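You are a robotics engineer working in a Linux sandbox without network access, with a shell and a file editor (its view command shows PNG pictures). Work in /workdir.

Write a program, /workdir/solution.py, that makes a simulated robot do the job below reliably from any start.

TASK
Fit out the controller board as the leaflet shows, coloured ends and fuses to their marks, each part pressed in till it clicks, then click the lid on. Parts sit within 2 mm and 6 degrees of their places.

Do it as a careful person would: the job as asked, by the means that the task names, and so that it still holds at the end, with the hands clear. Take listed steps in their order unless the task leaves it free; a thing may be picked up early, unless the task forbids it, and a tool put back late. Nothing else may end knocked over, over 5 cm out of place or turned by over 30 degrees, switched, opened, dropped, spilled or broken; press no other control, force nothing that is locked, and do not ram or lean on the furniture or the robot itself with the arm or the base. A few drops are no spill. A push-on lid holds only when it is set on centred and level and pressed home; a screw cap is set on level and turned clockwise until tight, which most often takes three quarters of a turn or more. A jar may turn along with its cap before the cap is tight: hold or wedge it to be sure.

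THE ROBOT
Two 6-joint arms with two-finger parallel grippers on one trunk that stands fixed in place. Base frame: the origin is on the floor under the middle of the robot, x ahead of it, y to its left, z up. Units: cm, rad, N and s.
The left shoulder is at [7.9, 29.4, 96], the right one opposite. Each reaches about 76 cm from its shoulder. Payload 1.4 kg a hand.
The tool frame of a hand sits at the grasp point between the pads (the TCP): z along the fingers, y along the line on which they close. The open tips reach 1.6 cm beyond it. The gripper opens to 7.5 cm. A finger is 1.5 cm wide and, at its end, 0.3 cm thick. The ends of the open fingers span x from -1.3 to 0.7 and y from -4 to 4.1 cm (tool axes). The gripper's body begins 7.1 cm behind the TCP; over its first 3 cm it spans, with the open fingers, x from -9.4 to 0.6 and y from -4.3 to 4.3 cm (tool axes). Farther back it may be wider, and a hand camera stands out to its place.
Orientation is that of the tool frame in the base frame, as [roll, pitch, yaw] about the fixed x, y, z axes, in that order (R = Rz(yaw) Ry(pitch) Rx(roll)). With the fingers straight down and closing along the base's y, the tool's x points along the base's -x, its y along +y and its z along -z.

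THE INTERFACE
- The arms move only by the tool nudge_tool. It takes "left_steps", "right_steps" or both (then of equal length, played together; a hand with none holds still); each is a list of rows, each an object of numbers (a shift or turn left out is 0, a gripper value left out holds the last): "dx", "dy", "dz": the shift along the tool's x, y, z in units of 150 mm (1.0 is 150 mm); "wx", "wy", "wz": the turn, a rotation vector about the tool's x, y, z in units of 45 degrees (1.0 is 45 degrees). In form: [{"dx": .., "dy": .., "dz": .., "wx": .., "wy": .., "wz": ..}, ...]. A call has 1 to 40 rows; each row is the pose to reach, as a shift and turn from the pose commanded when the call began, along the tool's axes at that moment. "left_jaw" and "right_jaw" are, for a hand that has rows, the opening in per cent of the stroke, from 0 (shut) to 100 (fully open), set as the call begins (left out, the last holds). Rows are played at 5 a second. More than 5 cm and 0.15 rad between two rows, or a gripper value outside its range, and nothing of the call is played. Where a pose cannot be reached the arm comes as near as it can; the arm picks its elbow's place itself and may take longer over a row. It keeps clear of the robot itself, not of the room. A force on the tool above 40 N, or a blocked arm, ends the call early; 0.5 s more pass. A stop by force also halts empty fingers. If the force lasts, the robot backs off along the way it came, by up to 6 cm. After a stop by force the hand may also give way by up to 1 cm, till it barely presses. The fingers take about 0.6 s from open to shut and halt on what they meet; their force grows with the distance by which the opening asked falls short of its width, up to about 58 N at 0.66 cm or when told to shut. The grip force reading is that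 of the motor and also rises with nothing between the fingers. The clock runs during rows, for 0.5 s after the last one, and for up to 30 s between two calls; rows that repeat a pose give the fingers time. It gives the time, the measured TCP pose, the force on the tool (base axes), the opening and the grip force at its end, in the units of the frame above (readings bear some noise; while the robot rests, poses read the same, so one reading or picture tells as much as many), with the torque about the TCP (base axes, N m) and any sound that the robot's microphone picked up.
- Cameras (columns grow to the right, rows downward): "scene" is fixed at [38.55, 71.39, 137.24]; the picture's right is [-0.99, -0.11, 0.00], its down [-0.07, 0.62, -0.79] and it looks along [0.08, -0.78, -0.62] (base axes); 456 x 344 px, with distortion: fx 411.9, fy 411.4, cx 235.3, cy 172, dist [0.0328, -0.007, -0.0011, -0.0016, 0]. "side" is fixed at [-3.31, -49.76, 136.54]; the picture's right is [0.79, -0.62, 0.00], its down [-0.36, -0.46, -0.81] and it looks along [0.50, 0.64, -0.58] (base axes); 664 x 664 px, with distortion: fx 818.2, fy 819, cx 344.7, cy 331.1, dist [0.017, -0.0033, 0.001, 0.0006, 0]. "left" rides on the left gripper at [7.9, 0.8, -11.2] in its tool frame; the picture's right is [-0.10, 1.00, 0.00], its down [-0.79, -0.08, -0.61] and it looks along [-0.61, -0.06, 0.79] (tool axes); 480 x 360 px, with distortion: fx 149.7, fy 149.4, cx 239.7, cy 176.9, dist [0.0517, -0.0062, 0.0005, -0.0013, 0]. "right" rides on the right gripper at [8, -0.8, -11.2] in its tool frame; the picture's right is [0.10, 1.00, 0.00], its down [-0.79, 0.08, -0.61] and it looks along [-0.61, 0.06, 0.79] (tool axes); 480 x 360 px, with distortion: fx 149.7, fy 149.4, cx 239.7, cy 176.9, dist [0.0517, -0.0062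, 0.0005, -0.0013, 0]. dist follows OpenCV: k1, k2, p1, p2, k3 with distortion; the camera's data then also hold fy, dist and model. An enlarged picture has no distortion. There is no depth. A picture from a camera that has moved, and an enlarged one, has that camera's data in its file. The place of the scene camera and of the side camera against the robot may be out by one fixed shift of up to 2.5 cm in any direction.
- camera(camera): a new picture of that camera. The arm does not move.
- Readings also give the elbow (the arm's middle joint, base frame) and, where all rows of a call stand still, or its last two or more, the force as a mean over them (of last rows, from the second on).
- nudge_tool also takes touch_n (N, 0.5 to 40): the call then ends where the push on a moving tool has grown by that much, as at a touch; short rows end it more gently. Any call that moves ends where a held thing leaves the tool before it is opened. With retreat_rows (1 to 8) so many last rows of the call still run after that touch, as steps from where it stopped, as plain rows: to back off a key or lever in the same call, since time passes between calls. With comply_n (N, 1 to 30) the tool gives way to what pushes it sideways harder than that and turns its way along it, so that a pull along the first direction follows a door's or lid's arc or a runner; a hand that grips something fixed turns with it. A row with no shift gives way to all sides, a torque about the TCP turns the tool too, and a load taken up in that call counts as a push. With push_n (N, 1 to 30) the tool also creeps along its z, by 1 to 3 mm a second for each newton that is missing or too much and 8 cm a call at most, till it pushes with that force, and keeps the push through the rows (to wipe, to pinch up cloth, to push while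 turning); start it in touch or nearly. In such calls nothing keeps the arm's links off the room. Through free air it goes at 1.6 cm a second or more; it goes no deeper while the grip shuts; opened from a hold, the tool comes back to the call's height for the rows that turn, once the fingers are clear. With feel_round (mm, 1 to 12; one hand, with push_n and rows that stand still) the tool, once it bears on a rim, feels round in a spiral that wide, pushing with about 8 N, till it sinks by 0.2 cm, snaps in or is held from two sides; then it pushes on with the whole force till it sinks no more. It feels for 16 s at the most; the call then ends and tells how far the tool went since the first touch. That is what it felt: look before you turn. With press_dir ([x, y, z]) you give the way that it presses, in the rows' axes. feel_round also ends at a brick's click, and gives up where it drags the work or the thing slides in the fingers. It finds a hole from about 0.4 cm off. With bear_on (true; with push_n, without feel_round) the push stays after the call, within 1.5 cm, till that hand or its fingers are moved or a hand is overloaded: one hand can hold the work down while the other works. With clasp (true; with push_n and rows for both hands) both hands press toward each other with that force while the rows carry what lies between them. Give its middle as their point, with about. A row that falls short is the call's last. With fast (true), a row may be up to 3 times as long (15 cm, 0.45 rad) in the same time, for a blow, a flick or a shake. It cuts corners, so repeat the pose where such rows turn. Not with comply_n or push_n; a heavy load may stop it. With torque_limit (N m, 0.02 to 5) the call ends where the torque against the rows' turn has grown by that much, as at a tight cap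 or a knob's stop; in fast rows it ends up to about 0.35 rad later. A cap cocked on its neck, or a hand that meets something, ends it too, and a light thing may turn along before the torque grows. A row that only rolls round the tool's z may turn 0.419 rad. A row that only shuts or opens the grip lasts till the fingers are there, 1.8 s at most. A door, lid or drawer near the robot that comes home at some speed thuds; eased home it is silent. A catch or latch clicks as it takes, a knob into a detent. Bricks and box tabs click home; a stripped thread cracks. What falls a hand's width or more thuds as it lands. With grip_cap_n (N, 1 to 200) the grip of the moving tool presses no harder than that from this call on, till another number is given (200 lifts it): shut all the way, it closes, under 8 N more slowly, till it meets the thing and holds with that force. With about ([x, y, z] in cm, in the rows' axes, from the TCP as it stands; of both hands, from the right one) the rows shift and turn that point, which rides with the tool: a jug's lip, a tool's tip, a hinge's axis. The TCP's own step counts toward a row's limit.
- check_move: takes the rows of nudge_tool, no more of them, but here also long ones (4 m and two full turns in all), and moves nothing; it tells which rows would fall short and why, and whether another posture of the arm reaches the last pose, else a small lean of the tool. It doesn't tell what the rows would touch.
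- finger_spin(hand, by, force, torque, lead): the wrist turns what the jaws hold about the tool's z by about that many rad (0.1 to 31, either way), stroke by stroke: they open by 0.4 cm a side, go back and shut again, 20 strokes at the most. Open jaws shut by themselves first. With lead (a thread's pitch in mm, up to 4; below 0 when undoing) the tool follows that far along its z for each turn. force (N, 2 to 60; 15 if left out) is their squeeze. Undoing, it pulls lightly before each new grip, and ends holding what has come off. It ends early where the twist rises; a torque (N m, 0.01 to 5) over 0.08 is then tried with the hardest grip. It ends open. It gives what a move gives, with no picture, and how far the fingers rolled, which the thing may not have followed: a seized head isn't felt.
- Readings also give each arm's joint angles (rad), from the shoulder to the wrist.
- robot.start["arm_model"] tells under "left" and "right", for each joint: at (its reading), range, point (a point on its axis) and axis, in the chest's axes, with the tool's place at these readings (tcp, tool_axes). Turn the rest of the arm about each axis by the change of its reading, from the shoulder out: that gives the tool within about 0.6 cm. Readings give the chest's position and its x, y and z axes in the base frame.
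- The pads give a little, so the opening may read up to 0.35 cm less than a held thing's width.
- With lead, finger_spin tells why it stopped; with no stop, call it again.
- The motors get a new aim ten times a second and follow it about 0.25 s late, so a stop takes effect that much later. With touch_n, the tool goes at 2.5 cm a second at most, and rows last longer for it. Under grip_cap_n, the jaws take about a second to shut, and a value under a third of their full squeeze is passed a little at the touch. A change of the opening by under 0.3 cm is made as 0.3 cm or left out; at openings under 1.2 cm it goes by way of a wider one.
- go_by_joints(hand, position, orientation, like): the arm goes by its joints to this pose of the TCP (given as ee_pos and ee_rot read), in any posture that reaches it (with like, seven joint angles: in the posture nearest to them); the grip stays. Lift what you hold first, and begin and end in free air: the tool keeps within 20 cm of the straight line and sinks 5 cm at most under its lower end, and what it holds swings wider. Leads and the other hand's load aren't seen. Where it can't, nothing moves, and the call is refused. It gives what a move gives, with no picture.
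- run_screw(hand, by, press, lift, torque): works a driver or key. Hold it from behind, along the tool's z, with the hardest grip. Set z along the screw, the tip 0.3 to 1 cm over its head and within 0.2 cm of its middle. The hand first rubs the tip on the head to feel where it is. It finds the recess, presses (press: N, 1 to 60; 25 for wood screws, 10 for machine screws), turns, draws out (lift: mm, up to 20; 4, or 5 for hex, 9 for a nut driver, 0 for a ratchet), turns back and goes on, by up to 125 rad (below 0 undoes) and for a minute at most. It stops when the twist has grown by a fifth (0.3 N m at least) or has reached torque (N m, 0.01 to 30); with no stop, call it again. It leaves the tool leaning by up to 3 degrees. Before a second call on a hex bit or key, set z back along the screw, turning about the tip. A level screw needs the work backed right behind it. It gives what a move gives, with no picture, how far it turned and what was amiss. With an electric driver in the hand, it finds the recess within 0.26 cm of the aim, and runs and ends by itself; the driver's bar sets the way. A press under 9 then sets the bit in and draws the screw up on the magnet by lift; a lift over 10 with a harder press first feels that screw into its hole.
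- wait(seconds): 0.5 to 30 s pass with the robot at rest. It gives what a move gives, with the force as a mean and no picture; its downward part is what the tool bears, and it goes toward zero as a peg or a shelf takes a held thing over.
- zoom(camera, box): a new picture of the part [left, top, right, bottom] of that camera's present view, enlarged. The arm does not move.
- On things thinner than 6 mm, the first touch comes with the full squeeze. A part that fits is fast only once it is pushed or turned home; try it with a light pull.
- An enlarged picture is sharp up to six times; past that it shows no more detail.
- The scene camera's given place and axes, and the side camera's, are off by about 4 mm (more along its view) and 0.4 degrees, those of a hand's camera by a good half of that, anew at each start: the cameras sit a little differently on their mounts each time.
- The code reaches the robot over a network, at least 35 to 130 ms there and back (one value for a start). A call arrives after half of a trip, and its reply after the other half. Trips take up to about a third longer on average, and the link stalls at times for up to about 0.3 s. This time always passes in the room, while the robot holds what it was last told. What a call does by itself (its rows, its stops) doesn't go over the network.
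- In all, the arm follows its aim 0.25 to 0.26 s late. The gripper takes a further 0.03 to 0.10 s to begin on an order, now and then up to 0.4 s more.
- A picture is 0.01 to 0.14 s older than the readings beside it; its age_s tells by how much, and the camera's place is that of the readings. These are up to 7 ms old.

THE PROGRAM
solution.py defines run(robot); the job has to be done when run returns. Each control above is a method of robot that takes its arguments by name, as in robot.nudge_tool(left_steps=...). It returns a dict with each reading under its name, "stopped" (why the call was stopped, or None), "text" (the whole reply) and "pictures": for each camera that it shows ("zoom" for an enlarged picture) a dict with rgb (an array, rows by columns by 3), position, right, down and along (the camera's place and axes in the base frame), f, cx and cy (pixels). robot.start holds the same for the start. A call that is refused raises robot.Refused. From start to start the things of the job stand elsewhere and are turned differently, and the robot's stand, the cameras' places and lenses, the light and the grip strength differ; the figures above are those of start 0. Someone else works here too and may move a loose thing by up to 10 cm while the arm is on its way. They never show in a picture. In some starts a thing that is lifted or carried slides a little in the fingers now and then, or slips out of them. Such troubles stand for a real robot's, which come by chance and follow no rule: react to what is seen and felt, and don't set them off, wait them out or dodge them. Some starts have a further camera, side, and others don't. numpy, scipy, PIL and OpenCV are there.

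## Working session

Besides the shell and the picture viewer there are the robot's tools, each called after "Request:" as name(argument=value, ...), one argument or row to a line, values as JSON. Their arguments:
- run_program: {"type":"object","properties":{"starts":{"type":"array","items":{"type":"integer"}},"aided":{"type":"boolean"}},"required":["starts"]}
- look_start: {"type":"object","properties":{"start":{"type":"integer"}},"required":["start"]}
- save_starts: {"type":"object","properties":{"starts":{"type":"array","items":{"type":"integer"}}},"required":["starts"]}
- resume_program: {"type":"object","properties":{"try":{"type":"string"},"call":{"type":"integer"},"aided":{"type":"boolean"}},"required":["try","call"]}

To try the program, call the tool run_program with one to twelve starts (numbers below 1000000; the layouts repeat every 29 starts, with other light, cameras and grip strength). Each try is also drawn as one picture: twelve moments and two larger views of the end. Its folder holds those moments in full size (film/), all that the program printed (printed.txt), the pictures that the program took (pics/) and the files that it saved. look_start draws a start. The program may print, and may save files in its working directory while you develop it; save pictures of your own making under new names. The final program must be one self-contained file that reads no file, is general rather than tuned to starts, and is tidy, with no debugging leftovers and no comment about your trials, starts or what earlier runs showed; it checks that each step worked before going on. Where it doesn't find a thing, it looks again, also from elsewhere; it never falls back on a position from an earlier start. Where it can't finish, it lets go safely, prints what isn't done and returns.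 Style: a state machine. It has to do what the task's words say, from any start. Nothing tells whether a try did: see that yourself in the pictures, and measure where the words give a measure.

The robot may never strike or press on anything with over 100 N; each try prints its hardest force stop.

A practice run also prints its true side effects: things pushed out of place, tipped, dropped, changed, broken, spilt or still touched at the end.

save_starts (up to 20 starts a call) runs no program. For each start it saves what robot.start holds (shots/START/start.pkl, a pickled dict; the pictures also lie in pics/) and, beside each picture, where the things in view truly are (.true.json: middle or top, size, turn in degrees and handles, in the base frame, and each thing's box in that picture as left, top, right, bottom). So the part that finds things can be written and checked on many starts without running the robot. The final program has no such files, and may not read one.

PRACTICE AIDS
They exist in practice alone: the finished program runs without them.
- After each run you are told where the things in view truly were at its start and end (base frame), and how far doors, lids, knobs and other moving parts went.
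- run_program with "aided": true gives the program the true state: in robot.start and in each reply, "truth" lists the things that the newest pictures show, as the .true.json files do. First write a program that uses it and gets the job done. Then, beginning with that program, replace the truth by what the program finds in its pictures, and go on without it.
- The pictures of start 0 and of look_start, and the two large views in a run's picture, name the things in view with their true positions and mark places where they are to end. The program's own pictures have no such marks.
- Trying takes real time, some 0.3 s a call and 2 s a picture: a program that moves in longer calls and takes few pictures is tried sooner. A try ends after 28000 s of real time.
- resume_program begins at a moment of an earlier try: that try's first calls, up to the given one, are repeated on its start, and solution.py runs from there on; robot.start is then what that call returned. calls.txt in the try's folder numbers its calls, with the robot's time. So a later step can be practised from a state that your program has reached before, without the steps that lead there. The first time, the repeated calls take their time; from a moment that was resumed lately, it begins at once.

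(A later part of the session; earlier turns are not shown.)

```bash
cd /workdir && cat src/d_kin.py src/e_belief.py src/f_arm.py
```

```text
# ----------------------------------------------------------------------------- kinematics

TURNING = [0, 1, 3, 4, 5, 6]


class Chain:
    """The six turning joints of an arm: base, shoulder, elbow, wrist pitch, wrist yaw, roll."""

    def __init__(self, start, side):
        model = start["arm_model"][side]
        chest = pose(np.array(start["chest axes"]).T, start["chest position"])
        self.at = np.array(model["at"])[TURNING]
        self.range = np.array(model["range"])[TURNING]
        self.points = apply(chest, np.array(model["point"])[TURNING])
        axes = np.array(model["axis"])[TURNING] @ chest[:3, :3].T
        self.axes = axes / norm(axes, axis=1)[:, None]
        u, _, vt = np.linalg.svd(np.array(model["tool_axes"]).T)
        self.tool = chest @ pose(u @ vt, model["tcp"])
        self.base = self.points[0]
        along = np.linalg.lstsq(np.c_[self.axes[4], -self.axes[5]], self.points[5] - self.points[4], rcond=None)[0]
        wrist = self.points[5] + along[1] * self.axes[5]
        self.wrist = apply(inv(self.tool), wrist)
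        ahead = np.cross(self.axes[1], (0, 0, 1))
        self.heading = np.arctan2(ahead[1], ahead[0])
        joints = (np.array([*self.points[1:4], wrist]) - self.base) @ (ahead + (0, 0, 1j))
        self.shoulder, self.links = joints[0], np.diff(joints)
        self.pointing = self.tool[:3, 2] @ (ahead + (0, 0, 1j))

    def forward(self, q):
        """The tool's pose, and per joint the twist of the tool (its own axes) for a unit turn."""
        T, lines = np.eye(4), []
        for point, axis, angle in zip(self.points, self.axes, q - self.at):
            lines.append((apply(T, point), T[:3, :3] @ axis))
            turn = rotation(axis * angle)
            T = T @ pose(turn, point - turn @ point)
        T = T @ self.tool
        points, axes = np.array(lines).transpose(1, 0, 2)
        return T, np.c_[np.cross(axes, T[:3, 3] - points) @ T[:3, :3], axes @ T[:3, :3]].T

    def inverse(self, T):
        """Joint angles (elbow up) for poses of the tool, and the reach (cm) left to spare."""
        R = T[..., :3, :3]
        wrist = R @ self.wrist + T[..., :3, 3] - self.base
        heading = np.arctan2(wrist[..., 1], wrist[..., 0])
        zero = np.zeros_like(heading)
        ahead = np.stack([np.cos(heading), np.sin(heading), zero], -1)
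        side = np.stack([-np.sin(heading), np.cos(heading), zero], -1)
        pointing = (R[..., 2] * ahead).sum(-1) + 1j * R[..., 2, 2]
        pitch = np.angle(pointing / self.pointing)
        goal = (norm(wrist[..., :2], axis=-1) + 1j * wrist[..., 2]
                - self.links[2] * np.exp(1j * pitch) - self.shoulder)
        upper, fore, far = abs(self.links[0]), abs(self.links[1]), abs(goal)
        rise = np.arccos(np.clip((upper ** 2 + far ** 2 - fore ** 2) / (2 * upper * far), -1, 1))
        elbow = upper * np.exp(1j * (np.angle(goal) + rise))
        first, second = np.angle(elbow / self.links[0]), np.angle((goal - elbow) / self.links[1])
        now, then = (side[..., None] * R).sum(-2), self.axes[1] @ self.tool[:3, :3]
        yaw = np.arcsin(np.clip(now[..., 2], -1, 1)) - np.arcsin(then[2])
        roll = np.arctan2(now[..., 0], now[..., 1]) - np.arctan2(then[0], then[1])
        yaw_sense = np.sign(np.cross(self.axes[4], self.tool[:3, 2]) @ self.axes[1])
        change = np.stack([wrap(heading - self.heading) * np.sign(self.axes[0, 2]), -first,
                           wrap(first - second), wrap(second - pitch), yaw * yaw_sense,
                           roll * np.sign(self.axes[5] @ self.tool[:3, 2])], -1)
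        return self.at + change, upper + fore - far

    def joints(self, T):
        """The inverse for one pose, polished so that forward gives that pose back."""
        q = self.inverse(T)[0]
        for _ in range(2):
            here, rates = self.forward(q)
            scale = np.array([1, 1, 1, 25, 25, 25])
            rates = rates * scale[:, None]
            q = q + np.linalg.solve(rates.T @ rates + 0.3 * np.eye(6), rates.T @ (scale * twist_of(inv(here) @ T)))
        return q

    def slack(self, T):
        """Room that poses leave to the arm's limits, in cm of reach or tenths of a rad."""
        q, spare = self.inverse(T)
        return np.minimum(spare, 10 * np.minimum(q - self.range[:, 0], self.range[:, 1] - q).min(-1))


# ----------------------------------------------------------------------------- belief

class Belief:
    """One Kalman filter over the arms' calibration and the poses of all things."""

    def __init__(self):
        self.covariance = np.zeros((0, 0))
        self.blocks = []

    def add(self, covariance, correct):
        """A new block of unknowns; correct is called with each change of their estimate."""
        span = slice(len(self.covariance), len(self.covariance) + len(covariance))
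        self.covariance = np.pad(self.covariance, (0, len(covariance)))
        self.covariance[span, span] = covariance
        self.blocks.append((span, correct))
        return span

    def fade(self, span, keep, added):
        """Keep only that share of what is known of each unknown, and add new doubt."""
        keep = np.broadcast_to(keep, len(added))
        self.covariance[span] *= keep[:, None]
        self.covariance[:, span] *= keep
        self.covariance[span, span] += added

    def rates(self, span, rates=np.eye(6)):
        full = np.zeros((len(rates), len(self.covariance)))
        full[:, span] = rates
        return full

    def spread(self, rates):
        return rates @ self.covariance @ rates.T

    def update(self, rates, information, pull):
        """Take in a measurement, given as its information matrix and that times its surprise."""
        cross = self.covariance @ rates.T
        gain = cross @ inv(np.eye(len(pull)) + information @ rates @ cross)
        step = gain @ pull
        self.covariance -= gain @ information @ cross.T
        self.covariance = (self.covariance + self.covariance.T) / 2
        for span, correct in self.blocks:
            correct(step[span])


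class Frame:
    """An uncertain pose, in the room or relative to a parent such as a hand."""

    def __init__(self, belief, local, covariance, parent=None):
        self.belief, self.local, self.parent = belief, local, parent
        self.span = belief.add(covariance, self.correct)

    def correct(self, step):
        self.local = self.local @ twisted(step)

    @property
    def pose(self):
        return self.local if self.parent is None else self.parent.pose @ self.local

    def rates(self):
        """The twist of this frame per unknown of the belief."""
        own = self.belief.rates(self.span)
        return own if self.parent is None else own + adjoint(inv(self.local)) @ self.parent.rates()

    def seen_from(self, other):
        T = inv(other.pose) @ self.pose
        return T, self.rates() - adjoint(inv(T)) @ other.rates()

    def place(self, local, covariance, parent=None):
        self.local, self.parent = local, parent
        self.belief.fade(self.span, 0.0, covariance)

    def loosen(self, covariance):
        self.belief.fade(self.span, 1.0, covariance)


class Thing(Frame):
    def __init__(self, belief, name, shape, local, covariance):
        super().__init__(belief, local, covariance)
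        self.name, self.shape = name, shape


# ----------------------------------------------------------------------------- arms

STROKE = 7.5
OFFSET_SPREAD = np.array([0.7, 1.0, 1.0, 4.0, 2.0, 2.0]) * DEG
PLAY_SPREAD = np.array([0.13, 0.15, 0.15, 0.3, 0.3, 0.3]) * DEG
FRICTION_LAG = np.array([0.06, 0.3, 0.25, 0.6, 0.45, 0.8]) * DEG


class Arm:
    """An arm with its gripper and camera.  Its pose is the belief of where the tool truly is."""

    def __init__(self, rig, side):
        self.rig, self.side, self.belief = rig, side, rig.belief
        self.chain = Chain(rig.robot.start, side)
        self.command = self.reading()
        self.angles = self.chain.joints(self.command)
        self.errors = np.zeros(15)
        self.span = self.belief.add(np.diag(np.r_[1.5, 0.7, 0.7, OFFSET_SPREAD, PLAY_SPREAD] ** 2), self.correct)
        self.lens = rig.robot.start["pictures"][side]
        self.given_mount = inv(self.command) @ picture_pose(self.lens)
        self.camera = Frame(self.belief, self.given_mount, doubt(0.3, 0.3), self)
        self.correct(self.errors)

    def correct(self, step):
        """The errors are a shift of the whole arm, lasting joint offsets and passing ones."""
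        self.errors = self.errors + step
        T, self.joint_rates = self.chain.forward(self.angles + self.errors[3:9] + self.errors[9:])
        self.pose = shift(*self.errors[:3]) @ T

    def rates(self):
        shifts = np.r_[self.pose[:3, :3].T, np.zeros((3, 3))]
        return self.belief.rates(self.span, np.c_[shifts, self.joint_rates, self.joint_rates])

    def read(self, name):
        return self.rig.readings[f"{self.side}_{name}"]

    def reading(self):
        return pose(Rotation.from_euler("xyz", self.read("ee_rot")).as_matrix(), self.read("ee_pos"))

    @property
    def opening(self):
        return self.read("grip_width")

    def follow(self, reading):
        """Take in a new reading; the passing errors are forgotten as the arm moves on."""
        angles = self.chain.joints(reading)
        travel = abs(angles - self.angles).max()
        keep = np.exp(-min(travel / 0.02, 0.12) - travel / 0.5)
        self.angles = angles
        self.belief.fade(self.span, np.r_[np.ones(9), np.full(6, keep)],
                         np.diag(np.r_[np.full(3, 0.03 ** 2 * travel), PLAY_SPREAD ** 2 * 0.2 * travel,
                                       PLAY_SPREAD ** 2 * (1 - keep ** 2)]))
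        self.correct(np.r_[np.zeros(9), (keep - 1) * self.errors[9:]])

    def angles_for(self, goal):
        """The joint readings at which the tool truly stands at goal."""
        return self.chain.joints(shift(*-self.errors[:3]) @ goal) - self.errors[3:9] - self.errors[9:]

    def aim(self, goal):
        """The command that brings the tool to goal, with a lead against each joint's friction."""
        angles = self.angles_for(goal)
        return self.chain.forward(angles + FRICTION_LAG * np.tanh(3 * (angles - self.angles) / FRICTION_LAG))[0]

    def play(self, commands, opening=None, **options):
        units = np.r_[15.0, 15.0, 15.0, np.full(3, np.pi / 4)]
        rows = [dict(zip(("dx", "dy", "dz", "wx", "wy", "wz"), map(float, twist_of(inv(self.command) @ T) / units)))
                for T in commands]
        options[f"{self.side}_steps"] = rows
        if opening is not None:
            options[f"{self.side}_jaw"] = float(np.clip(100 * opening / STROKE, 0, 100))
        reply = self.rig.take(self.rig.robot.nudge_tool(**options))
        self.command = self.reading() if reply["stopped"] else commands[-1]
        return reply

    def glide(self, command, pace=2.5, hold=1, **options):
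        """Command an eased straight move of at most pace (cm) a row."""
        way = twist_of(inv(self.command) @ command)
        count = int(np.clip(np.ceil(1.5 * max(norm(way[:3]) / pace, norm(way[3:]) / 0.14)), 1, 40 - hold))
        parts = np.arange(1, count + 1) / count
        commands = [between(self.command, command, u * u * (3 - 2 * u)) for u in parts]
        return self.play(commands + [command] * hold, **options)

    def move(self, goal, **options):
        return self.glide(self.aim(goal), **options)

    def grip(self, opening, rows=3, **options):
        return self.play([self.command] * rows, opening, **options)

    def snap(self, target, zoom):
        """An enlarged picture from the hand's camera, centred on a point."""
        height, width = self.lens["rgb"].shape[:2]
        point = apply(inv(self.camera.pose), target)
        ray = point[:2] / max(point[2], 1.0)
        radius = min(ray @ ray, 3.0)
        k1, k2 = self.lens.get("dist", (0, 0))[:2]
        centre = ray * (1 + k1 * radius + k2 * radius ** 2) * self.lens["f"] + (self.lens["cx"], self.lens["cy"])
        size = np.rint(np.array([width, height]) / zoom)
        corner = np.clip(np.rint(centre - size / 2), 0, (width, height) - size)
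        box = [int(v) for v in (*corner, *(corner + size))]
        picture = self.rig.robot.zoom(camera=self.side, box=box)["pictures"]["zoom"]
        self.follow(picture_pose(picture) @ inv(self.given_mount))
        return View(picture, self.camera.pose)


class Rig:
    """The robot, its latest readings, and the belief about it and the things before it."""

    def __init__(self, robot):
        self.robot, self.readings = robot, robot.start
        self.belief = Belief()
        self.arms = [Arm(self, side) for side in ("left", "right")]
        self.things = []

    def take(self, reply):
        self.readings = reply
        for arm in self.arms:
            arm.follow(arm.reading())
        return reply

    def bodies(self, arm, but=None):
        """All that an arm's camera may see, in that camera's axes."""
        eye = inv(arm.camera.pose)
        return ([(finger_shape(arm.opening), inv(arm.camera.local))]
                + [(thing.shape, eye @ thing.pose) for thing in self.things if thing is not but])

    def measure(self, view, shape, guess, rates, others, least=0.45):
        """Fit a shape near where it is believed to be and, if it shows, update the belief."""
        spread = self.belief.spread(rates)
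        prior = inv(spread + doubt(0.03, 0.1))
        reach = 0.25 + 2.5 * np.sqrt(np.linalg.eigvalsh(spread[:3, :3])[-1])
        best = fit(view, shape, guess, prior, others, reach, (7, 4, 2, 1.2))
        if best.share < 0.75:
            best = max(best, fit(view, shape, guess, prior, others, 0, (10, 6, 3, 2, 1.2)), key=lambda f: f.count)
        if best.share >= least and best.count >= 20:
            ray = best.T[:3, :3].T @ best.T[:3, 3]
            blur = 0.6 * norm(ray) / (view.f * min(norm(shape.high - shape.low), 6.0))
            floor = doubt(0.008, 0.1)
            floor[:3, :3] += np.outer(ray, ray) * blur ** 2
            temper = inv(np.eye(6) + best.information @ floor)
            pull = (best.information + prior) @ twist_of(inv(guess) @ best.T)
            self.belief.update(rates, temper @ best.information, temper @ pull)
        return best

    def observe(self, arm, view, thing, least=0.45):
        guess, rates = thing.seen_from(arm.camera)
        return self.measure(view, thing.shape, guess, rates, self.bodies(arm, thing), least)

    def observe_fingers(self, arm, view):
        guess = inv(arm.camera.local)
        rates = -adjoint(arm.camera.local) @ self.belief.rates(arm.camera.span)
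        return self.measure(view, finger_shape(arm.opening), guess, rates, self.bodies(arm)[1:])
```

```bash
cd /workdir && cat dev/x0.py dev/e6.py
```

```text
# ---- experiment helpers
import pickle, time
np.set_printoptions(precision=2, suppress=True, linewidth=200)
class Rec:
    def __init__(s, robot):
        s.robot=robot; s.start=robot.start; s.Refused=robot.Refused; s.log=[]; s.truth=robot.start.get('truth')
    def strip(s,r):
        r=dict(r); r['pictures']={k:{a:b for a,b in p.items() if a!='rgb'} for k,p in (r.get('pictures') or {}).items()}; return r
    def __getattr__(s,n):
        def f(**k):
            r=getattr(s.robot,n)(**k); s.log.append((n,k,s.strip(r)))
            if r.get('truth'): s.truth=r['truth']
            return r
        return f
    def save(s): pickle.dump((s.strip(s.start),s.log),open('rec.pkl','wb'))
SH={'controller board':board_shape(),'motor driver':driver_shape(),'terminal block':terminal_shape(),'plug-in relay':relay_shape(),'radio module':radio_shape(),'red blade fuse':fuse_shape('red'),'blue blade fuse':fuse_shape('blue'),'fan lid':lid_shape()}
DOWN=pose(np.diag([-1.,1,-1]))
PINCH=np.array([-0.05,0,0.85])
def hand(p,heading,lean): return shift(*p)@spin(z=heading)@spin(y=-lean)@DOWN@shift(*-PINCH)
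def tw(T):
    t=twist_of(T); return '[%5.2f %5.2f %5.2f |%5.1f %5.1f %5.1f]'%(*t[:3],*t[3:]/DEG)
def setup(robot):
    rig=Rig(robot); L,R=rig.arms
    R.move(hand((25,-38,97),-.3,0)); L.move(hand((32,12,95),0,5*DEG),hold=2)
    v=L.snap(L.pose[:3,3],3); f=rig.observe_fingers(L,v); print('fingers',f.share,f.count,tw(inv(L.given_mount)@L.camera.local))
    v=L.snap([46,5,75],1.5)
    for t in robot.truth:
        if t['name'] in SH: rig.things.append(Thing(rig.belief,t['name'],SH[t['name']],flat_pose(*t['centre'][:2],t['foot_top_z'][0],t['yaw']*DEG),doubt((.3,.3,.04),(.1,.1,2))))
    get=lambda n:sorted([t for t in rig.things if t.name==n],key=lambda t:norm(t.pose[:2,3]-(6,30)))
    B=get('controller board')[0]
    for d,hd,ln in(((-3,0,10),0,10),((0,-3,7),-40,20)):
        L.move(hand(B.pose[:3,3]+d,hd*DEG,ln*DEG),hold=3); f=rig.observe(L,L.snap(B.pose[:3,3],2),B); print('board %.2f'%f.share,f.count,L.errors[:3],L.errors[3:9]/DEG)
    return rig,L,B,get
def extra(r):
    t=r['text']; return ' / '.join(l for l in t.split('\n') if l and not l.startswith(('left_','right_','chest','time','left joints','right joints')))
def pick(rig,A,P,G,width,force):
    up=shift(z=4)
    if norm(A.pose[:2,3]-P.pose[:2,3])>3: A.move(shift(z=max(0,82-A.pose[2,3]))@A.pose,hold=0)
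    A.move(up@P.pose@G,hold=4,opening=width+1.2)
    A.snap(P.pose[:3,3],1.2)
    TP=[flat_pose(*t['centre'][:2],t['foot_top_z'][0],t['yaw']*DEG) for t in rig.robot.truth if t['name']==P.name]
    if min(norm(T[:2,3]-P.pose[:2,3]) for T in TP)>1:
        T=max(TP,key=lambda T:min(norm(T[:2,3]-o.pose[:2,3]) for o in rig.things if o.name==P.name)); print('  MOVED',tw(inv(P.pose)@T))
        P.place(T,doubt((.3,.3,.04),(.1,.1,2))); A.move(up@P.pose@G,hold=4)
    for h in(1.6,0.5,0):
        f=rig.observe(A,A.snap(apply(P.pose,(0,0,1.5)),5),P); print('  pick %.2f'%f.share,f.count,tw(inv(P.pose)@A.pose@inv(G)))
        A.move(shift(z=h)@P.pose@G,pace=1)
    f=rig.observe(A,A.snap(apply(P.pose,(0,0,1.5)),5),P); print('  pick %.2f'%f.share,f.count,tw(inv(P.pose)@A.pose@inv(G)))
    r=A.grip(0,6,grip_cap_n=force); print('  grip',A.opening,A.read('gripper_force'),extra(r))
    X=inv(A.pose)@P.pose; d=twist_of(shift(*-PINCH)@X@G@shift(*PINCH)); d[[1,3,5]]=0
    X=shift(*PINCH)@twisted(d)@shift(*-PINCH)@inv(G); Ad=adjoint(inv(X)@shift(*PINCH))
    P.place(X,Ad@doubt((.08,.04,.08),(1,2,1))@Ad.T,A)
    r=A.move(shift(z=4.5)@A.pose,pace=1.5); f=rig.observe(A,A.snap(apply(P.pose,(0,0,1.5)),6),P); print('  held %.2f'%f.share,f.count,tw(G@P.local),A.opening,extra(r))
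def look(rig,A,B,P,S,msg,z=5):
    P.loosen(doubt(.02,.7)); B.loosen(doubt((.02,.02,0),(0,0,.1)))
    v=A.snap(apply(B.pose@S,(0,0,.5)),z); f=rig.observe(A,v,B,.35); g=rig.observe(A,v,P,.35)
    lag=A.command[:3,3]-A.reading()[:3,3]
    print('  #%d %-7s b%.2f p%.2f'%(len(rig.robot.log),msg,f.share,g.share),tw(inv(B.pose@S)@P.pose),'F',np.array(rig.readings.get(A.side+'_mean force',A.read('wrist_force'))),'lag',lag,'inhand',tw(P.G@P.local),extra(rig.readings))
    return inv(B.pose@S)@P.pose
def run(robot):
    robot=Rec(robot)
    try: main(robot)
    finally: robot.save()
def insert(rig,A,B,P,S,offs,width):
    goal=lambda h,o=(0,0):B.pose@S@shift(*o,h)@inv(P.local)
    A.move(goal(3),hold=3); look(rig,A,B,P,S,'hover',2.5)
    for o in offs:
        print(' offset',o)
        for h in(.8,.3):
            A.move(goal(h,o),pace=.7); look(rig,A,B,P,S,'h%.2f'%h)
        A.move(goal(-.15,o),pace=.3,hold=2); look(rig,A,B,P,S,'touch')
        A.glide(shift(z=-.45)@A.command,pace=.2,hold=2); X=look(rig,A,B,P,S,'down')
        if o!=(0,0): continue
        for k in range(5):
            r=A.glide(shift(z=-.3)@A.command,pace=.2,hold=2); X=look(rig,A,B,P,S,'down')
            if r.get('heard') or A.read('mean force')[2]>27: break
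    A.move(shift(z=.05)@A.pose); look(rig,A,B,P,S,'relax')
    A.grip(width+.9); P.place(P.pose,doubt(.1,1))
    A.move(shift(z=5)@A.pose); look(rig,A,B,P,S,'up')
def main(robot):
    rig,A,B,get=setup(robot)
    var=int(B.pose[1,3]>13)+int(B.pose[1,3]>18)
    Z=[(0,0)]
    jobs=[[(get('motor driver')[0],(0,.15,2.15),90,30,1.5,(*DRIVER_SOCKETS[0],1.75),[(.1,0),(.2,0),(0,.1),(0,.2),(0,0)]),
           (get('motor driver')[1],(0,.2,2.4),90,30,1.5,(*DRIVER_SOCKETS[1],1.75),Z),
           (get('motor driver')[2],(0,.3,2.45),0,30,1.5,(*DRIVER_SOCKETS[2],1.75),Z)],
          [(get('red blade fuse')[0],(0,0,1.85),90,10,.5,(*FUSE_SOCKETS['red'],1.75),[(.2,0),(0,.2),(0,0)]),
           (get('blue blade fuse')[0],(0,0,1.85),0,10,1.9,(*FUSE_SOCKETS['blue'],1.75),Z),
           (get('terminal block')[0],(0,0,1.9),90,15,2.1,(*TERMINAL_SOCKETS[0],1.9),[(.2,0),(0,.2),(0,0)]),
           (get('terminal block')[1],(0,-.11,1.9),0,15,1.4,(*TERMINAL_SOCKETS[1],1.9),Z)],
          [(get('plug-in relay')[0],(0,0,2.),90,25,1.8,(*RELAY_SOCKET,1.7),[(.2,0),(0,.2),(0,0)]),
           (get('radio module')[0],(0,.1,2.05),90,15,2.6,(*RADIO_SOCKET,1.75),[(.2,0),(0,.2),(0,0)]),
           (get('motor driver')[0],(0,0,1.7),0,15,2.05,(*DRIVER_SOCKETS[2],1.75),Z)]][var]
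    for P,p,hd,ln,w,s,offs in jobs:
        print(P.name,p,hd,ln)
        P.G=hand(p,hd*DEG,ln*DEG); pick(rig,A,P,P.G,w,40); insert(rig,A,B,P,shift(*s),offs,w)
    print('\n'*30+'.'*2500)
```

View /workdir/start0/pics/000_side.png

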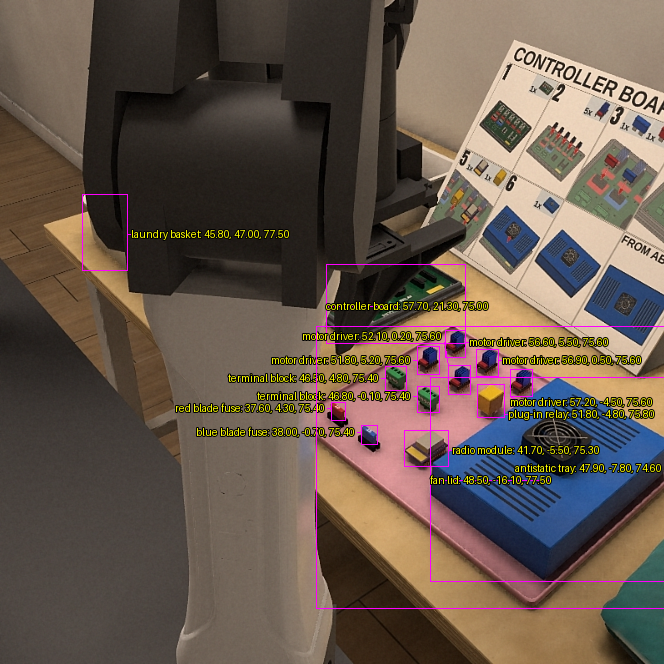

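View /workdir/v/m_scene.png

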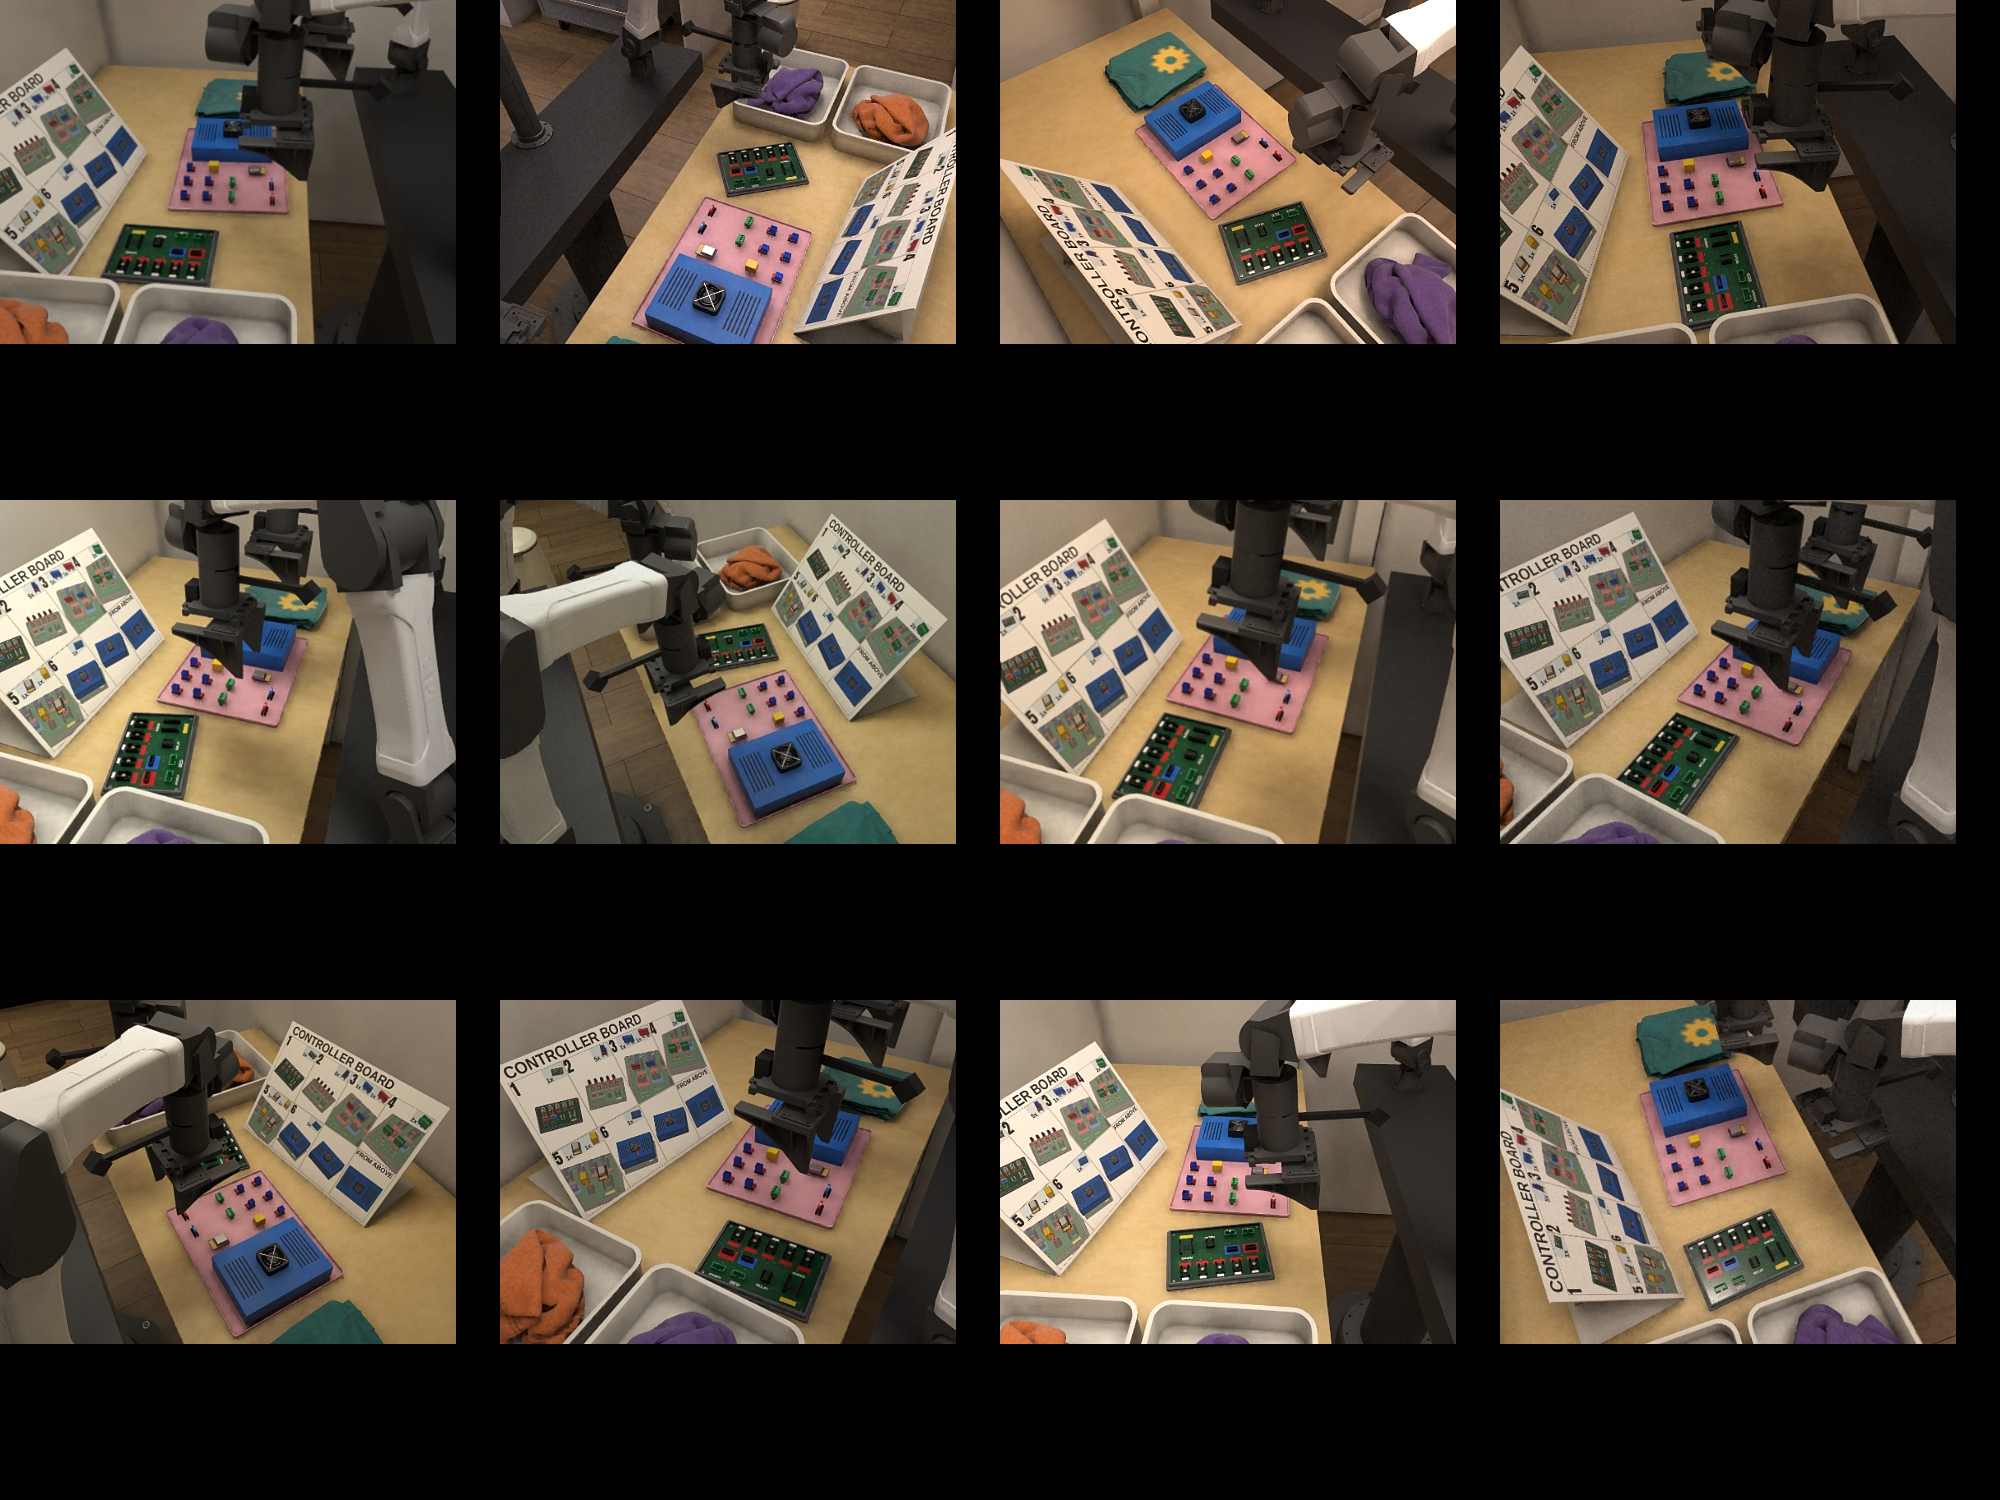

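```bash
cd /workdir && cut -c1-200 runs/009_start13/printed.txt | head -80; cat dev/u.py v/t13.py; sed -n 1,30p dev/pm.py
```

```text
fingers 0.7339449541284404 80 [-0.09  0.21 -0.29 | -0.3   0.0   0.1]
board 0.83 369 [0.79 0.32 0.01] [-0.14  0.13  0.06  1.61 -1.44 -0.51]
board 0.80 459 [ 0.83  0.32 -0.06] [-0.23  0.07  0.09  1.57 -1.46 -1.4 ]
plug-in relay (0, 0, 2.0) 90 25
  pick 0.90 102 [-0.29 -0.04  3.69 | -0.6   0.5  -0.3]
  pick 0.74 87 [-0.05  0.00  1.56 | -0.0  -0.1   0.1]
  pick 0.76 91 [-0.02 -0.10  0.48 | -0.3   0.2  -0.0]
  pick 0.81 127 [-0.16 -0.27 -0.29 | -0.2   0.2  -0.1]
  grip 1.73 35.8 
  held 0.76 65 [-0.00  0.19  0.33 |  0.1  -0.1   0.2] 1.73 
  #23 hover   b0.72 p0.89 [ 0.03 -0.13  2.97 |  0.0  -0.2  -0.6] F [ 4.29 -2.26 -1.78] lag [ 0.25 -0.21  0.23] inhand [-0.00  0.19  0.32 |  0.1   0.0   0.2] 
 offset (0.2, 0)
  #25 h0.80   b0.65 p0.82 [ 0.07 -0.10  0.73 | -0.4  -0.1   0.0] F [-0.2 -0.1  0.7] lag [ 0.2  -0.05 -0.03] inhand [ 0.00  0.19  0.33 | -0.0   0.1  -0.3] 
  #27 h0.30   b0.67 p0.83 [ 0.15 -0.10  0.24 | -0.5  -0.5   0.2] F [-0.2  0.2  2.7] lag [ 0.11  0.03 -0.09] inhand [ 0.01  0.19  0.33 | -0.3  -0.3  -0.1] 
  #29 touch   b0.68 p0.78 [ 0.02  0.02 -0.02 |  0.2   0.4   0.3] F [-1.42  0.83  7.88] lag [ 0.02 -0.01 -0.26] inhand [ 0.01  0.19  0.33 | -0.4  -0.3   0.0] 
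  #31 down    b0.69 p0.83 [ 0.01  0.07 -0.09 |  0.2   0.4   0.1] F [-5.11  2.   16.77] lag [ 0.   -0.04 -0.55] inhand [ 0.01  0.20  0.32 | -0.4  -0.3  -0.1] 
 offset (0, 0.2)
  #33 h0.80   b0.69 p0.83 [ 0.08  0.10  0.76 | -0.7   0.1  -0.2] F [ 2.3 -1.5 -2.9] lag [-0.09 -0.08  0.14] inhand [ 0.01  0.19  0.32 | -0.7  -0.2  -0.1] 
  #35 h0.30   b0.67 p0.59 [-0.05  0.21  0.33 |  0.2  -0.1  -0.0] F [-0.5 -0.7  2.2] lag [ 0.07  0.   -0.13] inhand [ 0.01  0.20  0.33 | -0.5  -0.3  -0.1] 
  #37 touch   b0.68 p0.87 [-0.03  0.29  0.05 |  0.2  -0.0  -0.1] F [-5.35  2.13  7.12] lag [ 0.19 -0.06 -0.17] inhand [ 0.01  0.20  0.32 | -0.4  -0.3  -0.2] 
  #39 down    b0.68 p0.86 [ 0.00  0.41  0.02 |  0.4  -0.2  -0.2] F [-7.44  2.38 20.06] lag [ 0.12 -0.06 -0.48] inhand [ 0.02  0.20  0.32 | -0.4  -0.5  -0.3] 
 offset (0, 0)
  #41 h0.80   b0.70 p0.83 [-0.09 -0.17  0.70 |  0.0  -0.3   0.5] F [ 2.8  0.  -3.6] lag [-0.03  0.05  0.14] inhand [ 0.02  0.20  0.33 | -0.1  -0.6  -0.1] 
  #43 h0.30   b0.67 p0.78 [ 0.10  0.22  0.46 |  0.3   0.1  -0.3] F [-3.8  1.5  1.8] lag [ 0.2   0.05 -0.04] inhand [ 0.01  0.20  0.33 | -0.2  -0.3  -0.2] 
  #45 touch   b0.67 p0.81 [ 0.02  0.06  0.02 | -0.0   0.1  -0.2] F [-0.92  0.46  7.22] lag [-0.04 -0.05 -0.3 ] inhand [ 0.01  0.19  0.33 | -0.4  -0.4  -0.2] 
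  #47 down    b0.68 p0.83 [ 0.01  0.12 -0.06 |  0.0   0.0  -0.2] F [-5.65  1.8  19.94] lag [-0.07 -0.1  -0.57] inhand [ 0.01  0.19  0.33 | -0.5  -0.4  -0.2] 
  #49 down    b0.67 p0.85 [ 0.01  0.10 -0.11 | -0.1   0.1  -0.0] F [-11.14   3.28  28.3 ] lag [-0.   -0.09 -0.74] inhand [ 0.01  0.19  0.33 | -0.5  -0.4   0.0] 
  #51 relax   b0.70 p0.81 [ 0.01  0.00 -0.03 | -0.4   0.2  -0.2] F [-1.4  0.4  1.2] lag [-0.09  0.05 -0.08] inhand [ 0.01  0.19  0.33 | -0.6  -0.3  -0.1] 
  #54 up      b0.72 p0.12 [-0.00  0.05 -0.07 | -0.4   0.1  -0.2] F [ 0.5  0.8 -2.5] lag [-0.09  0.03  0.17] inhand [-19.82 -6.53 -83.54 |-155.4  -1.8  -0.6] 
radio module (0, 0.1, 2.05) 90 15
  pick 0.84 234 [-0.10 -0.05  3.91 |  0.9   1.1   0.2]
  pick 0.73 214 [ 0.02 -0.14  1.45 | -0.2   0.1  -0.2]
  pick 0.66 198 [-0.03 -0.08  0.33 | -0.1   0.1  -0.1]
  pick 0.64 196 [ 0.05 -0.01  0.01 | -0.0  -0.1  -0.1]
  grip 1.69 31.9 
  held 0.73 213 [-0.01 -0.06  0.01 | -0.0   0.5   0.1] 1.69 
  #69 hover   b0.74 p0.88 [ 0.14  0.03  2.98 |  0.2  -0.2  -0.2] F [ 4.31 -2.23 -1.05] lag [ 0.05 -0.09  0.15] inhand [ 0.00 -0.07 -0.00 |  0.1   0.5  -0.1] 
 offset (0.2, 0)
  #71 h0.80   b0.71 p0.79 [ 0.14 -0.10  0.69 | -0.2   0.0   0.6] F [-3.5  0.4  1.5] lag [ 0.22  0.02 -0.07] inhand [-0.01 -0.06  0.00 |  0.1   0.5   0.1] 
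  #73 h0.30   b0.74 p0.76 [ 0.10 -0.15  0.25 | -0.2   0.2   0.1] F [-3.5  1.1  2.5] lag [ 0.14 -0.09 -0.19] inhand [-0.01 -0.06  0.00 |  0.2   0.6   0.2] 
  #75 touch   b0.74 p0.77 [ 0.09 -0.16 -0.11 | -0.3   0.2   0.0] F [ 1.86 -1.03  5.96] lag [ 0.17 -0.22 -0.24] inhand [-0.01 -0.06  0.00 |  0.2   0.6   0.2] 
  #77 down    b0.76 p0.76 [ 0.09 -0.13 -0.14 | -0.3   0.3   0.1] F [-3.38  1.48 14.18] lag [ 0.21 -0.2  -0.57] inhand [-0.02 -0.06  0.00 |  0.1   0.6   0.2] 
 offset (0, 0.2)
  #79 h0.80   b0.69 p0.81 [-0.02 -0.03  0.73 | -0.7  -0.0  -0.6] F [ 0.6 -0.4 -3. ] lag [-0.03 -0.06  0.23] inhand [-0.01 -0.06 -0.00 |  0.1   0.4   0.0] 
  #81 h0.30   b0.69 p0.80 [ 0.13  0.20  0.34 |  0.1  -0.1   0.4] F [-0.3 -0.4  2.2] lag [ 0.15  0.08 -0.19] inhand [-0.02 -0.06  0.00 | -0.0   0.6   0.2] 
  #83 touch   b0.72 p0.74 [-0.00  0.16 -0.13 | -0.1  -0.0  -0.2] F [-2.46  0.63  5.25] lag [ 0.02 -0.02 -0.21] inhand [-0.01 -0.05 -0.00 |  0.1   0.6   0.1] 
  #85 down    b0.75 p0.74 [ 0.00  0.19 -0.21 |  0.1  -0.1  -0.3] F [-1.4   0.04 12.48] lag [ 0.04  0.   -0.52] inhand [-0.00 -0.05 -0.01 |  0.2   0.5   0.1] 
 offset (0, 0)
  #87 h0.80   b0.68 p0.81 [-0.07 -0.08  0.71 | -0.3   0.1   0.1] F [ 0.8  0.3 -3.1] lag [0.02 0.08 0.23] inhand [-0.00 -0.05 -0.01 |  0.1   0.4  -0.0] 
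  #89 h0.30   b0.66 p0.80 [ 0.02  0.16  0.25 |  0.2  -0.1   0.1] F [ 0.7 -0.3  3.4] lag [-0.02 -0.01 -0.12] inhand [-0.00 -0.04 -0.01 |  0.2   0.4   0.1] 
  #91 touch   b0.74 p0.72 [ 0.02 -0.01 -0.09 |  0.2  -0.1  -0.2] F [-0.16  1.01  4.93] lag [-0.   -0.02 -0.26] inhand [ 0.00 -0.04 -0.02 |  0.2   0.3  -0.1] 
  #93 down    b0.75 p0.75 [ 0.01  0.04 -0.26 |  0.3  -0.2  -0.2] F [-1.01  0.8  11.47] lag [-0.   -0.09 -0.52] inhand [ 0.00 -0.04 -0.02 |  0.2   0.3  -0.1] 
  #95 down    b0.74 p0.78 [ 0.01  0.07 -0.44 |  0.2   0.3   0.1] F [-1.45  1.67 15.28] lag [-0.01 -0.02 -0.61] inhand [-0.01 -0.05 -0.01 | -0.1   0.6   0.2] 
  #97 down    b0.77 p0.76 [ 0.01  0.09 -0.71 |  0.2   0.3   0.0] F [-1.92  1.29 16.64] lag [-0.03 -0.04 -0.6 ] inhand [-0.02 -0.06 -0.00 | -0.1   0.7   0.2] heard: snap
  #99 relax   b0.79 p0.76 [ 0.01  0.03 -0.64 |  0.0   0.2  -0.1] F [ 0.8 -1.9  0.3] lag [-0.08  0.01  0.  ] inhand [-0.02 -0.07  0.00 | -0.1   0.6   0.1] 
  #102 up      b0.76 p0.87 [-0.03 -0.03 -0.59 | -1.0   0.2   0.0] F [ 0.6  0.  -3.2] lag [0.02 0.04 0.31] inhand [-15.13 -21.28 -80.56 |-166.0  -0.9  -0.5] 
motor driver (0, 0, 1.7) 0 15
  pick 0.73 77 [-0.09  0.21  4.24 |  0.2   0.0  -0.5]
  pick 0.74 86 [-0.03 -0.16  1.43 |  0.0   0.1   0.2]
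  pick 0.70 81 [ 0.05 -0.02  0.55 |  0.4  -0.1  -0.1]
  pick 0.68 82 [ 0.15  0.09 -0.00 |  0.4  -0.2   0.1]
  grip 1.94 36.3 
  held 0.62 80 [-0.19 -0.00  0.04 | -0.1   0.1   0.2] 1.94 
  #117 hover   b0.84 p0.92 [ 0.14 -0.24  3.13 | -0.5  -0.5  -0.1] F [ 3.44 -1.06 -1.04] lag [-0.12 -0.07  0.03] inhand [-0.19 -0.01  0.03 | -0.0  -0.3   0.1] 
 offset (0, 0)
  #119 h0.80   b0.74 p0.82 [ 0.16 -0.16  0.84 | -0.0   0.2  -0.1] F [-0.1  0.2  2.1] lag [-0.    0.16 -0.28] inhand [-0.20 -0.01  0.05 | -0.0   0.1   0.1] 
  #121 h0.30   b0.74 p0.81 [ 0.00 -0.11  0.28 |  0.4   0.0   0.1] F [-2.   0.3  0.8] lag [ 0.11 -0.15 -0.12] inhand [-0.19 -0.01  0.05 |  0.0   0.1   0.2] 
  #123 touch   b0.74 p0.73 [-0.09 -0.13 -0.09 |  0.3   0.3   0.4] F [-3.83  0.05  1.91] lag [-0.08 -0.21 -0.12] inhand [-0.20  0.00  0.05 |  0.3   0.2   0.4] 
  #125 down    b0.72 p0.80 [-0.00 -0.02 -0.49 |  0.2   0.1   0.2] F [-1.03 -0.01  2.15] lag [-0.17 -0.04 -0.18] inhand [-0.20 -0.00  0.05 |  0.2   0.1   0.4] 
  #127 down    b0.73 p0.86 [-0.00 -0.02 -0.51 |  0.3   0.1   0.3] F [-1.83  0.09  6.05] lag [-0.16 -0.1  -0.43] inhand [-0.20  0.00  0.05 |  0.3   0.2   0.5] 
  #129 down    b0.71 p0.84 [ 0.01 -0.01 -0.53 |  0.3   0.1   0.2] F [-3.45  0.54 11.43] lag [-0.14 -0.05 -0.63] inhand [-0.19  0.00  0.04 |  0.2   0.2   0.4] 
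  #131 down    b0.72 p0.83 [ 0.03  0.02 -0.55 |  0.5   0.1   0.2] F [-3.08  0.65 15.77] lag [-0.14 -0.04 -0.87] inhand [-0.19  0.01  0.04 |  0.3   0.2   0.4] 
  #133 down    b0.70 p0.86 [ 0.03  0.02 -0.63 |  0.6   0.0   0.2] F [ 0.67  0.14 19.33] lag [-0.11 -0.02 -1.06] inhand [-0.19  0.01  0.05 |  0.4   0.2   0.4] heard: snap
  #135 relax   b0.69 p0.84 [ 0.01  0.03 -0.60 |  0.7  -0.1   0.2] F [ 3.6 -0.6  1.8] lag [-0.27  0.08 -0.03] inhand [-0.20  0.01  0.05 |  0.5   0.1   0.4] 
  #138 up      b0.81 p0.82 [-0.03  0.01 -0.55 | -0.2  -0.2  -0.4] F [ 0.4 -0.4 -2.9] lag [ 0.04 -0.01  0.2 ] inhand [-27.14 21.09 -82.49 |-120.5 118.4 -15.6] 





import json,pickle,glob,numpy as np,cv2,os
from PIL import Image
def load(f):
    f=f.rsplit('.',1)[0] if f.endswith(('.png','.json')) else f
    p=json.load(open(f+'.json'))
    for k in('position','right','down','along'): p[k]=np.array(p[k],float)
    p['rgb']=np.array(Image.open(f+'.png').convert('RGB')); p['file']=f
    return p
def proj(p,X):
    d=np.asarray(X)-p['position']; z=d@p['along']
    return np.stack([d@p['right']/z*p['f']+p['cx'],d@p['down']/z*p.get('fy',p['f'])+p['cy']],-1)
def runlog(d):
    log,start=pickle.load(open(d+'/log.pkl','rb'))
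    fs=sorted([f for f in glob.glob(d+'/pics/*.png') if not os.path.basename(f).startswith('000_')],key=lambda f:int(os.path.basename(f).split('_')[0]))
    pics=[]
    for e in log:
        if e[0]=='pic':
            p=load(fs[e[2]['n']-1]); p.update(cam=e[1],tag=e[2]['tag'],truth=e[2]['truth'],read=e[3],box=e[2]['box']); pics.append(p)
    return log,start,pics
import sys; sys.path.insert(0,'/workdir')
from solution import *
np.set_printoptions(formatter={'float':lambda x:'%5.2f'%x})
def TT(r,h): return pose(Rotation.from_euler('xyz',r[h+'_ee_rot']).as_matrix(),r[h+'_ee_pos'])
for run,a,b in(('009_start3',58,74),('009_start13',40,54),('009_start12',164,180),('009_start3',128,147)):
    start,log=pickle.load(open(f'runs/{run}/rec.pkl','rb')); h='left'; C=TT(start,h); ch=Chain(start,h); print(run)
    for i,(n,k,r) in enumerate(log):
        if n=='nudge_tool' and h+'_steps' in k:
            row=k[h+'_steps'][-1]; C=C@twisted(np.array([row.get(a,0) for a in('dx','dy','dz','wx','wy','wz')])*np.r_[15,15,15,[np.pi/4]*3]); M=TT(r,h)
            q=ch.joints(M); J=ch.forward(q)[1]; R=M[:3,:3]
            if a<=i<b:
                F=np.array(r.get(h+'_mean force',r[h+'_wrist_force'])); W=np.r_[R.T@F,100*R.T@np.array(r[h+'_torque'])]
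                print(i+1,'C',C[:3,3],'M',M[:3,3],'lag',((ch.joints(C)-q)/DEG)[1:4],'tq',(-J.T@W/100)[1:4],'F',F,'q',q[1:4])
import sys; sys.path.insert(0,'/workdir/dev')
from u import *
exec(''.join(open(f'/workdir/src/{n}.py').read() for n in('a_geom','b_shapes0','c_vision')))
from types import SimpleNamespace as NS
PAR={}
PAR['board']=dict(fl=0.5,W=19.8,Dp=13.8,ww=19.0,wd=13.0,wt=0.3,wh=1.6,pcb=0.9,pitch=3.2,ry=2.0,rw=2.2,rd=0.8,f1=-6.4,f2=-2.8,fmy=-0.38,fmw=3.0,fmd=2.15,yx=6.0,yy=-4.8,yw=2.6,yd=0.8,
 dy=3.8,dr=0.635,drw=0.48,drl=2.3,drh=0.85,fy=-0.2,fw=2.2,fd=0.8,fh=0.8,ty=-4.0,tw=2.4,td=1.2,tt=0.2,th=0.8,tg=0.35,rx=1.4,rly=-2.2,rlw=1.65,rld=1.95,rlh=0.7,ay=-2.0,ar=1.143,al=3.4,ah=0.85,cy=5.55,cw=1.2,cd=0.5,ch=0.6)
def board(p):
    z=p.pcb
    S=[block('grey',0,0,p.W,p.Dp,0,p.fl),*walls('grey',0,0,p.ww,p.wd,p.wt,p.fl-.1,p.wh),block('laminate',0,0,p.ww-.2,p.wd-.2,0.1,z,'none')]
    for i in range(-2,3):
        x=i*p.pitch
        S+=[mark('red',x,p.ry,p.rw,p.rd,z),block('metal',x,p.cy,p.cw-.01,p.cd-.01,z,z+p.ch-.01,'none'),block('white',x,p.cy,p.cw,p.cd,z+p.ch-.01,z+p.ch),block('metal',x,p.dy,.55,.55,z,z+.6,'none')]+[block('black',x+s*p.dr,p.dy,p.drw,p.drl,z,z+p.drh) for s in(-1,1)]
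    for x,c in((p.f1,'red'),(p.f2,'blue')):
        S+=[mark(c,x,p.fmy,p.fmw,p.fmd,z),block('black',x,p.fy,p.fw,p.fd,z,z+p.fh),*walls('green',x,p.ty,p.tw,p.td,p.tt,z-.1,z+p.th)]
    S+=[mark('yellow',p.yx,p.yy,p.yw,p.yd,z),block('black',p.rx,p.rly,p.rlw,p.rld,z,z+p.rlh),block('black',p.yx,p.ay,1.2,1.2,z,z+.12)]+[block('black',p.yx+s*p.ar,p.ay,p.drw,p.al,z,z+p.ah) for s in(-1,1)]
    return Shape(S,7)
PAR['driver']=dict(W=1.52,L=2.03,z0=.85,z1=1.0,hz=.6,hw=.25,sw=.9,sl=1.2,sy=.25,top=2.4,ft=.09,sb=1.3,rw=1.05,rl=.48,ry=-.72,rz=1.35,pw=.064,px=.635)
def driver(p):
    S=[block('black',0,0,p.W,p.L,p.z0,p.z1),block('red',0,p.ry,p.rw,p.rl,p.z1,p.rz),block('fins',0,p.sy,p.sw-.002,p.sl-.002,p.z1,p.sb)]
    S+=[block('fins',i*(p.sw-p.ft)/4,p.sy,p.ft,p.sl,p.z1,p.top) for i in range(-2,3)]
    for s in(-1,1):
        S+=[block('black',s*p.px,0,p.hw,p.L-.002,p.hz,p.z0)]+[block('pins',s*p.px,(i-3.5)*.254,p.pw,p.pw,0,p.hz) for i in range(8)]
    return Shape(S,4)
PAR['terminal']=dict(W=2.1,L=1.3,y=0,z0=.8,top=2.1,pw=1.95,pl=.8,py=0,sq=.32,sqd=.36,sy=.2,sp=.5,rw=.25,ry=-.65,c=.08,c2=.03,zb=0)
def terminal(p):
    S=[block('green',0,p.y,p.W,p.L,p.z0,p.top,bevel=p.c),block('green',0,p.py,p.pw,p.pl,p.zb,p.z0,bevel=p.c2),block('green',0,p.ry/2,p.rw,-p.ry,p.zb,p.z0)]+[mark('black',(i-1.5)*p.sp,p.sy,p.sq,p.sqd,p.top) for i in range(4)]
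    return Shape(S,4)
PAR['relay']=dict(W=1.8,L=2.3,z0=.7,top=2.8,c=.08,bx=.6,by=.5,bw=.5)
def relay(p):
```

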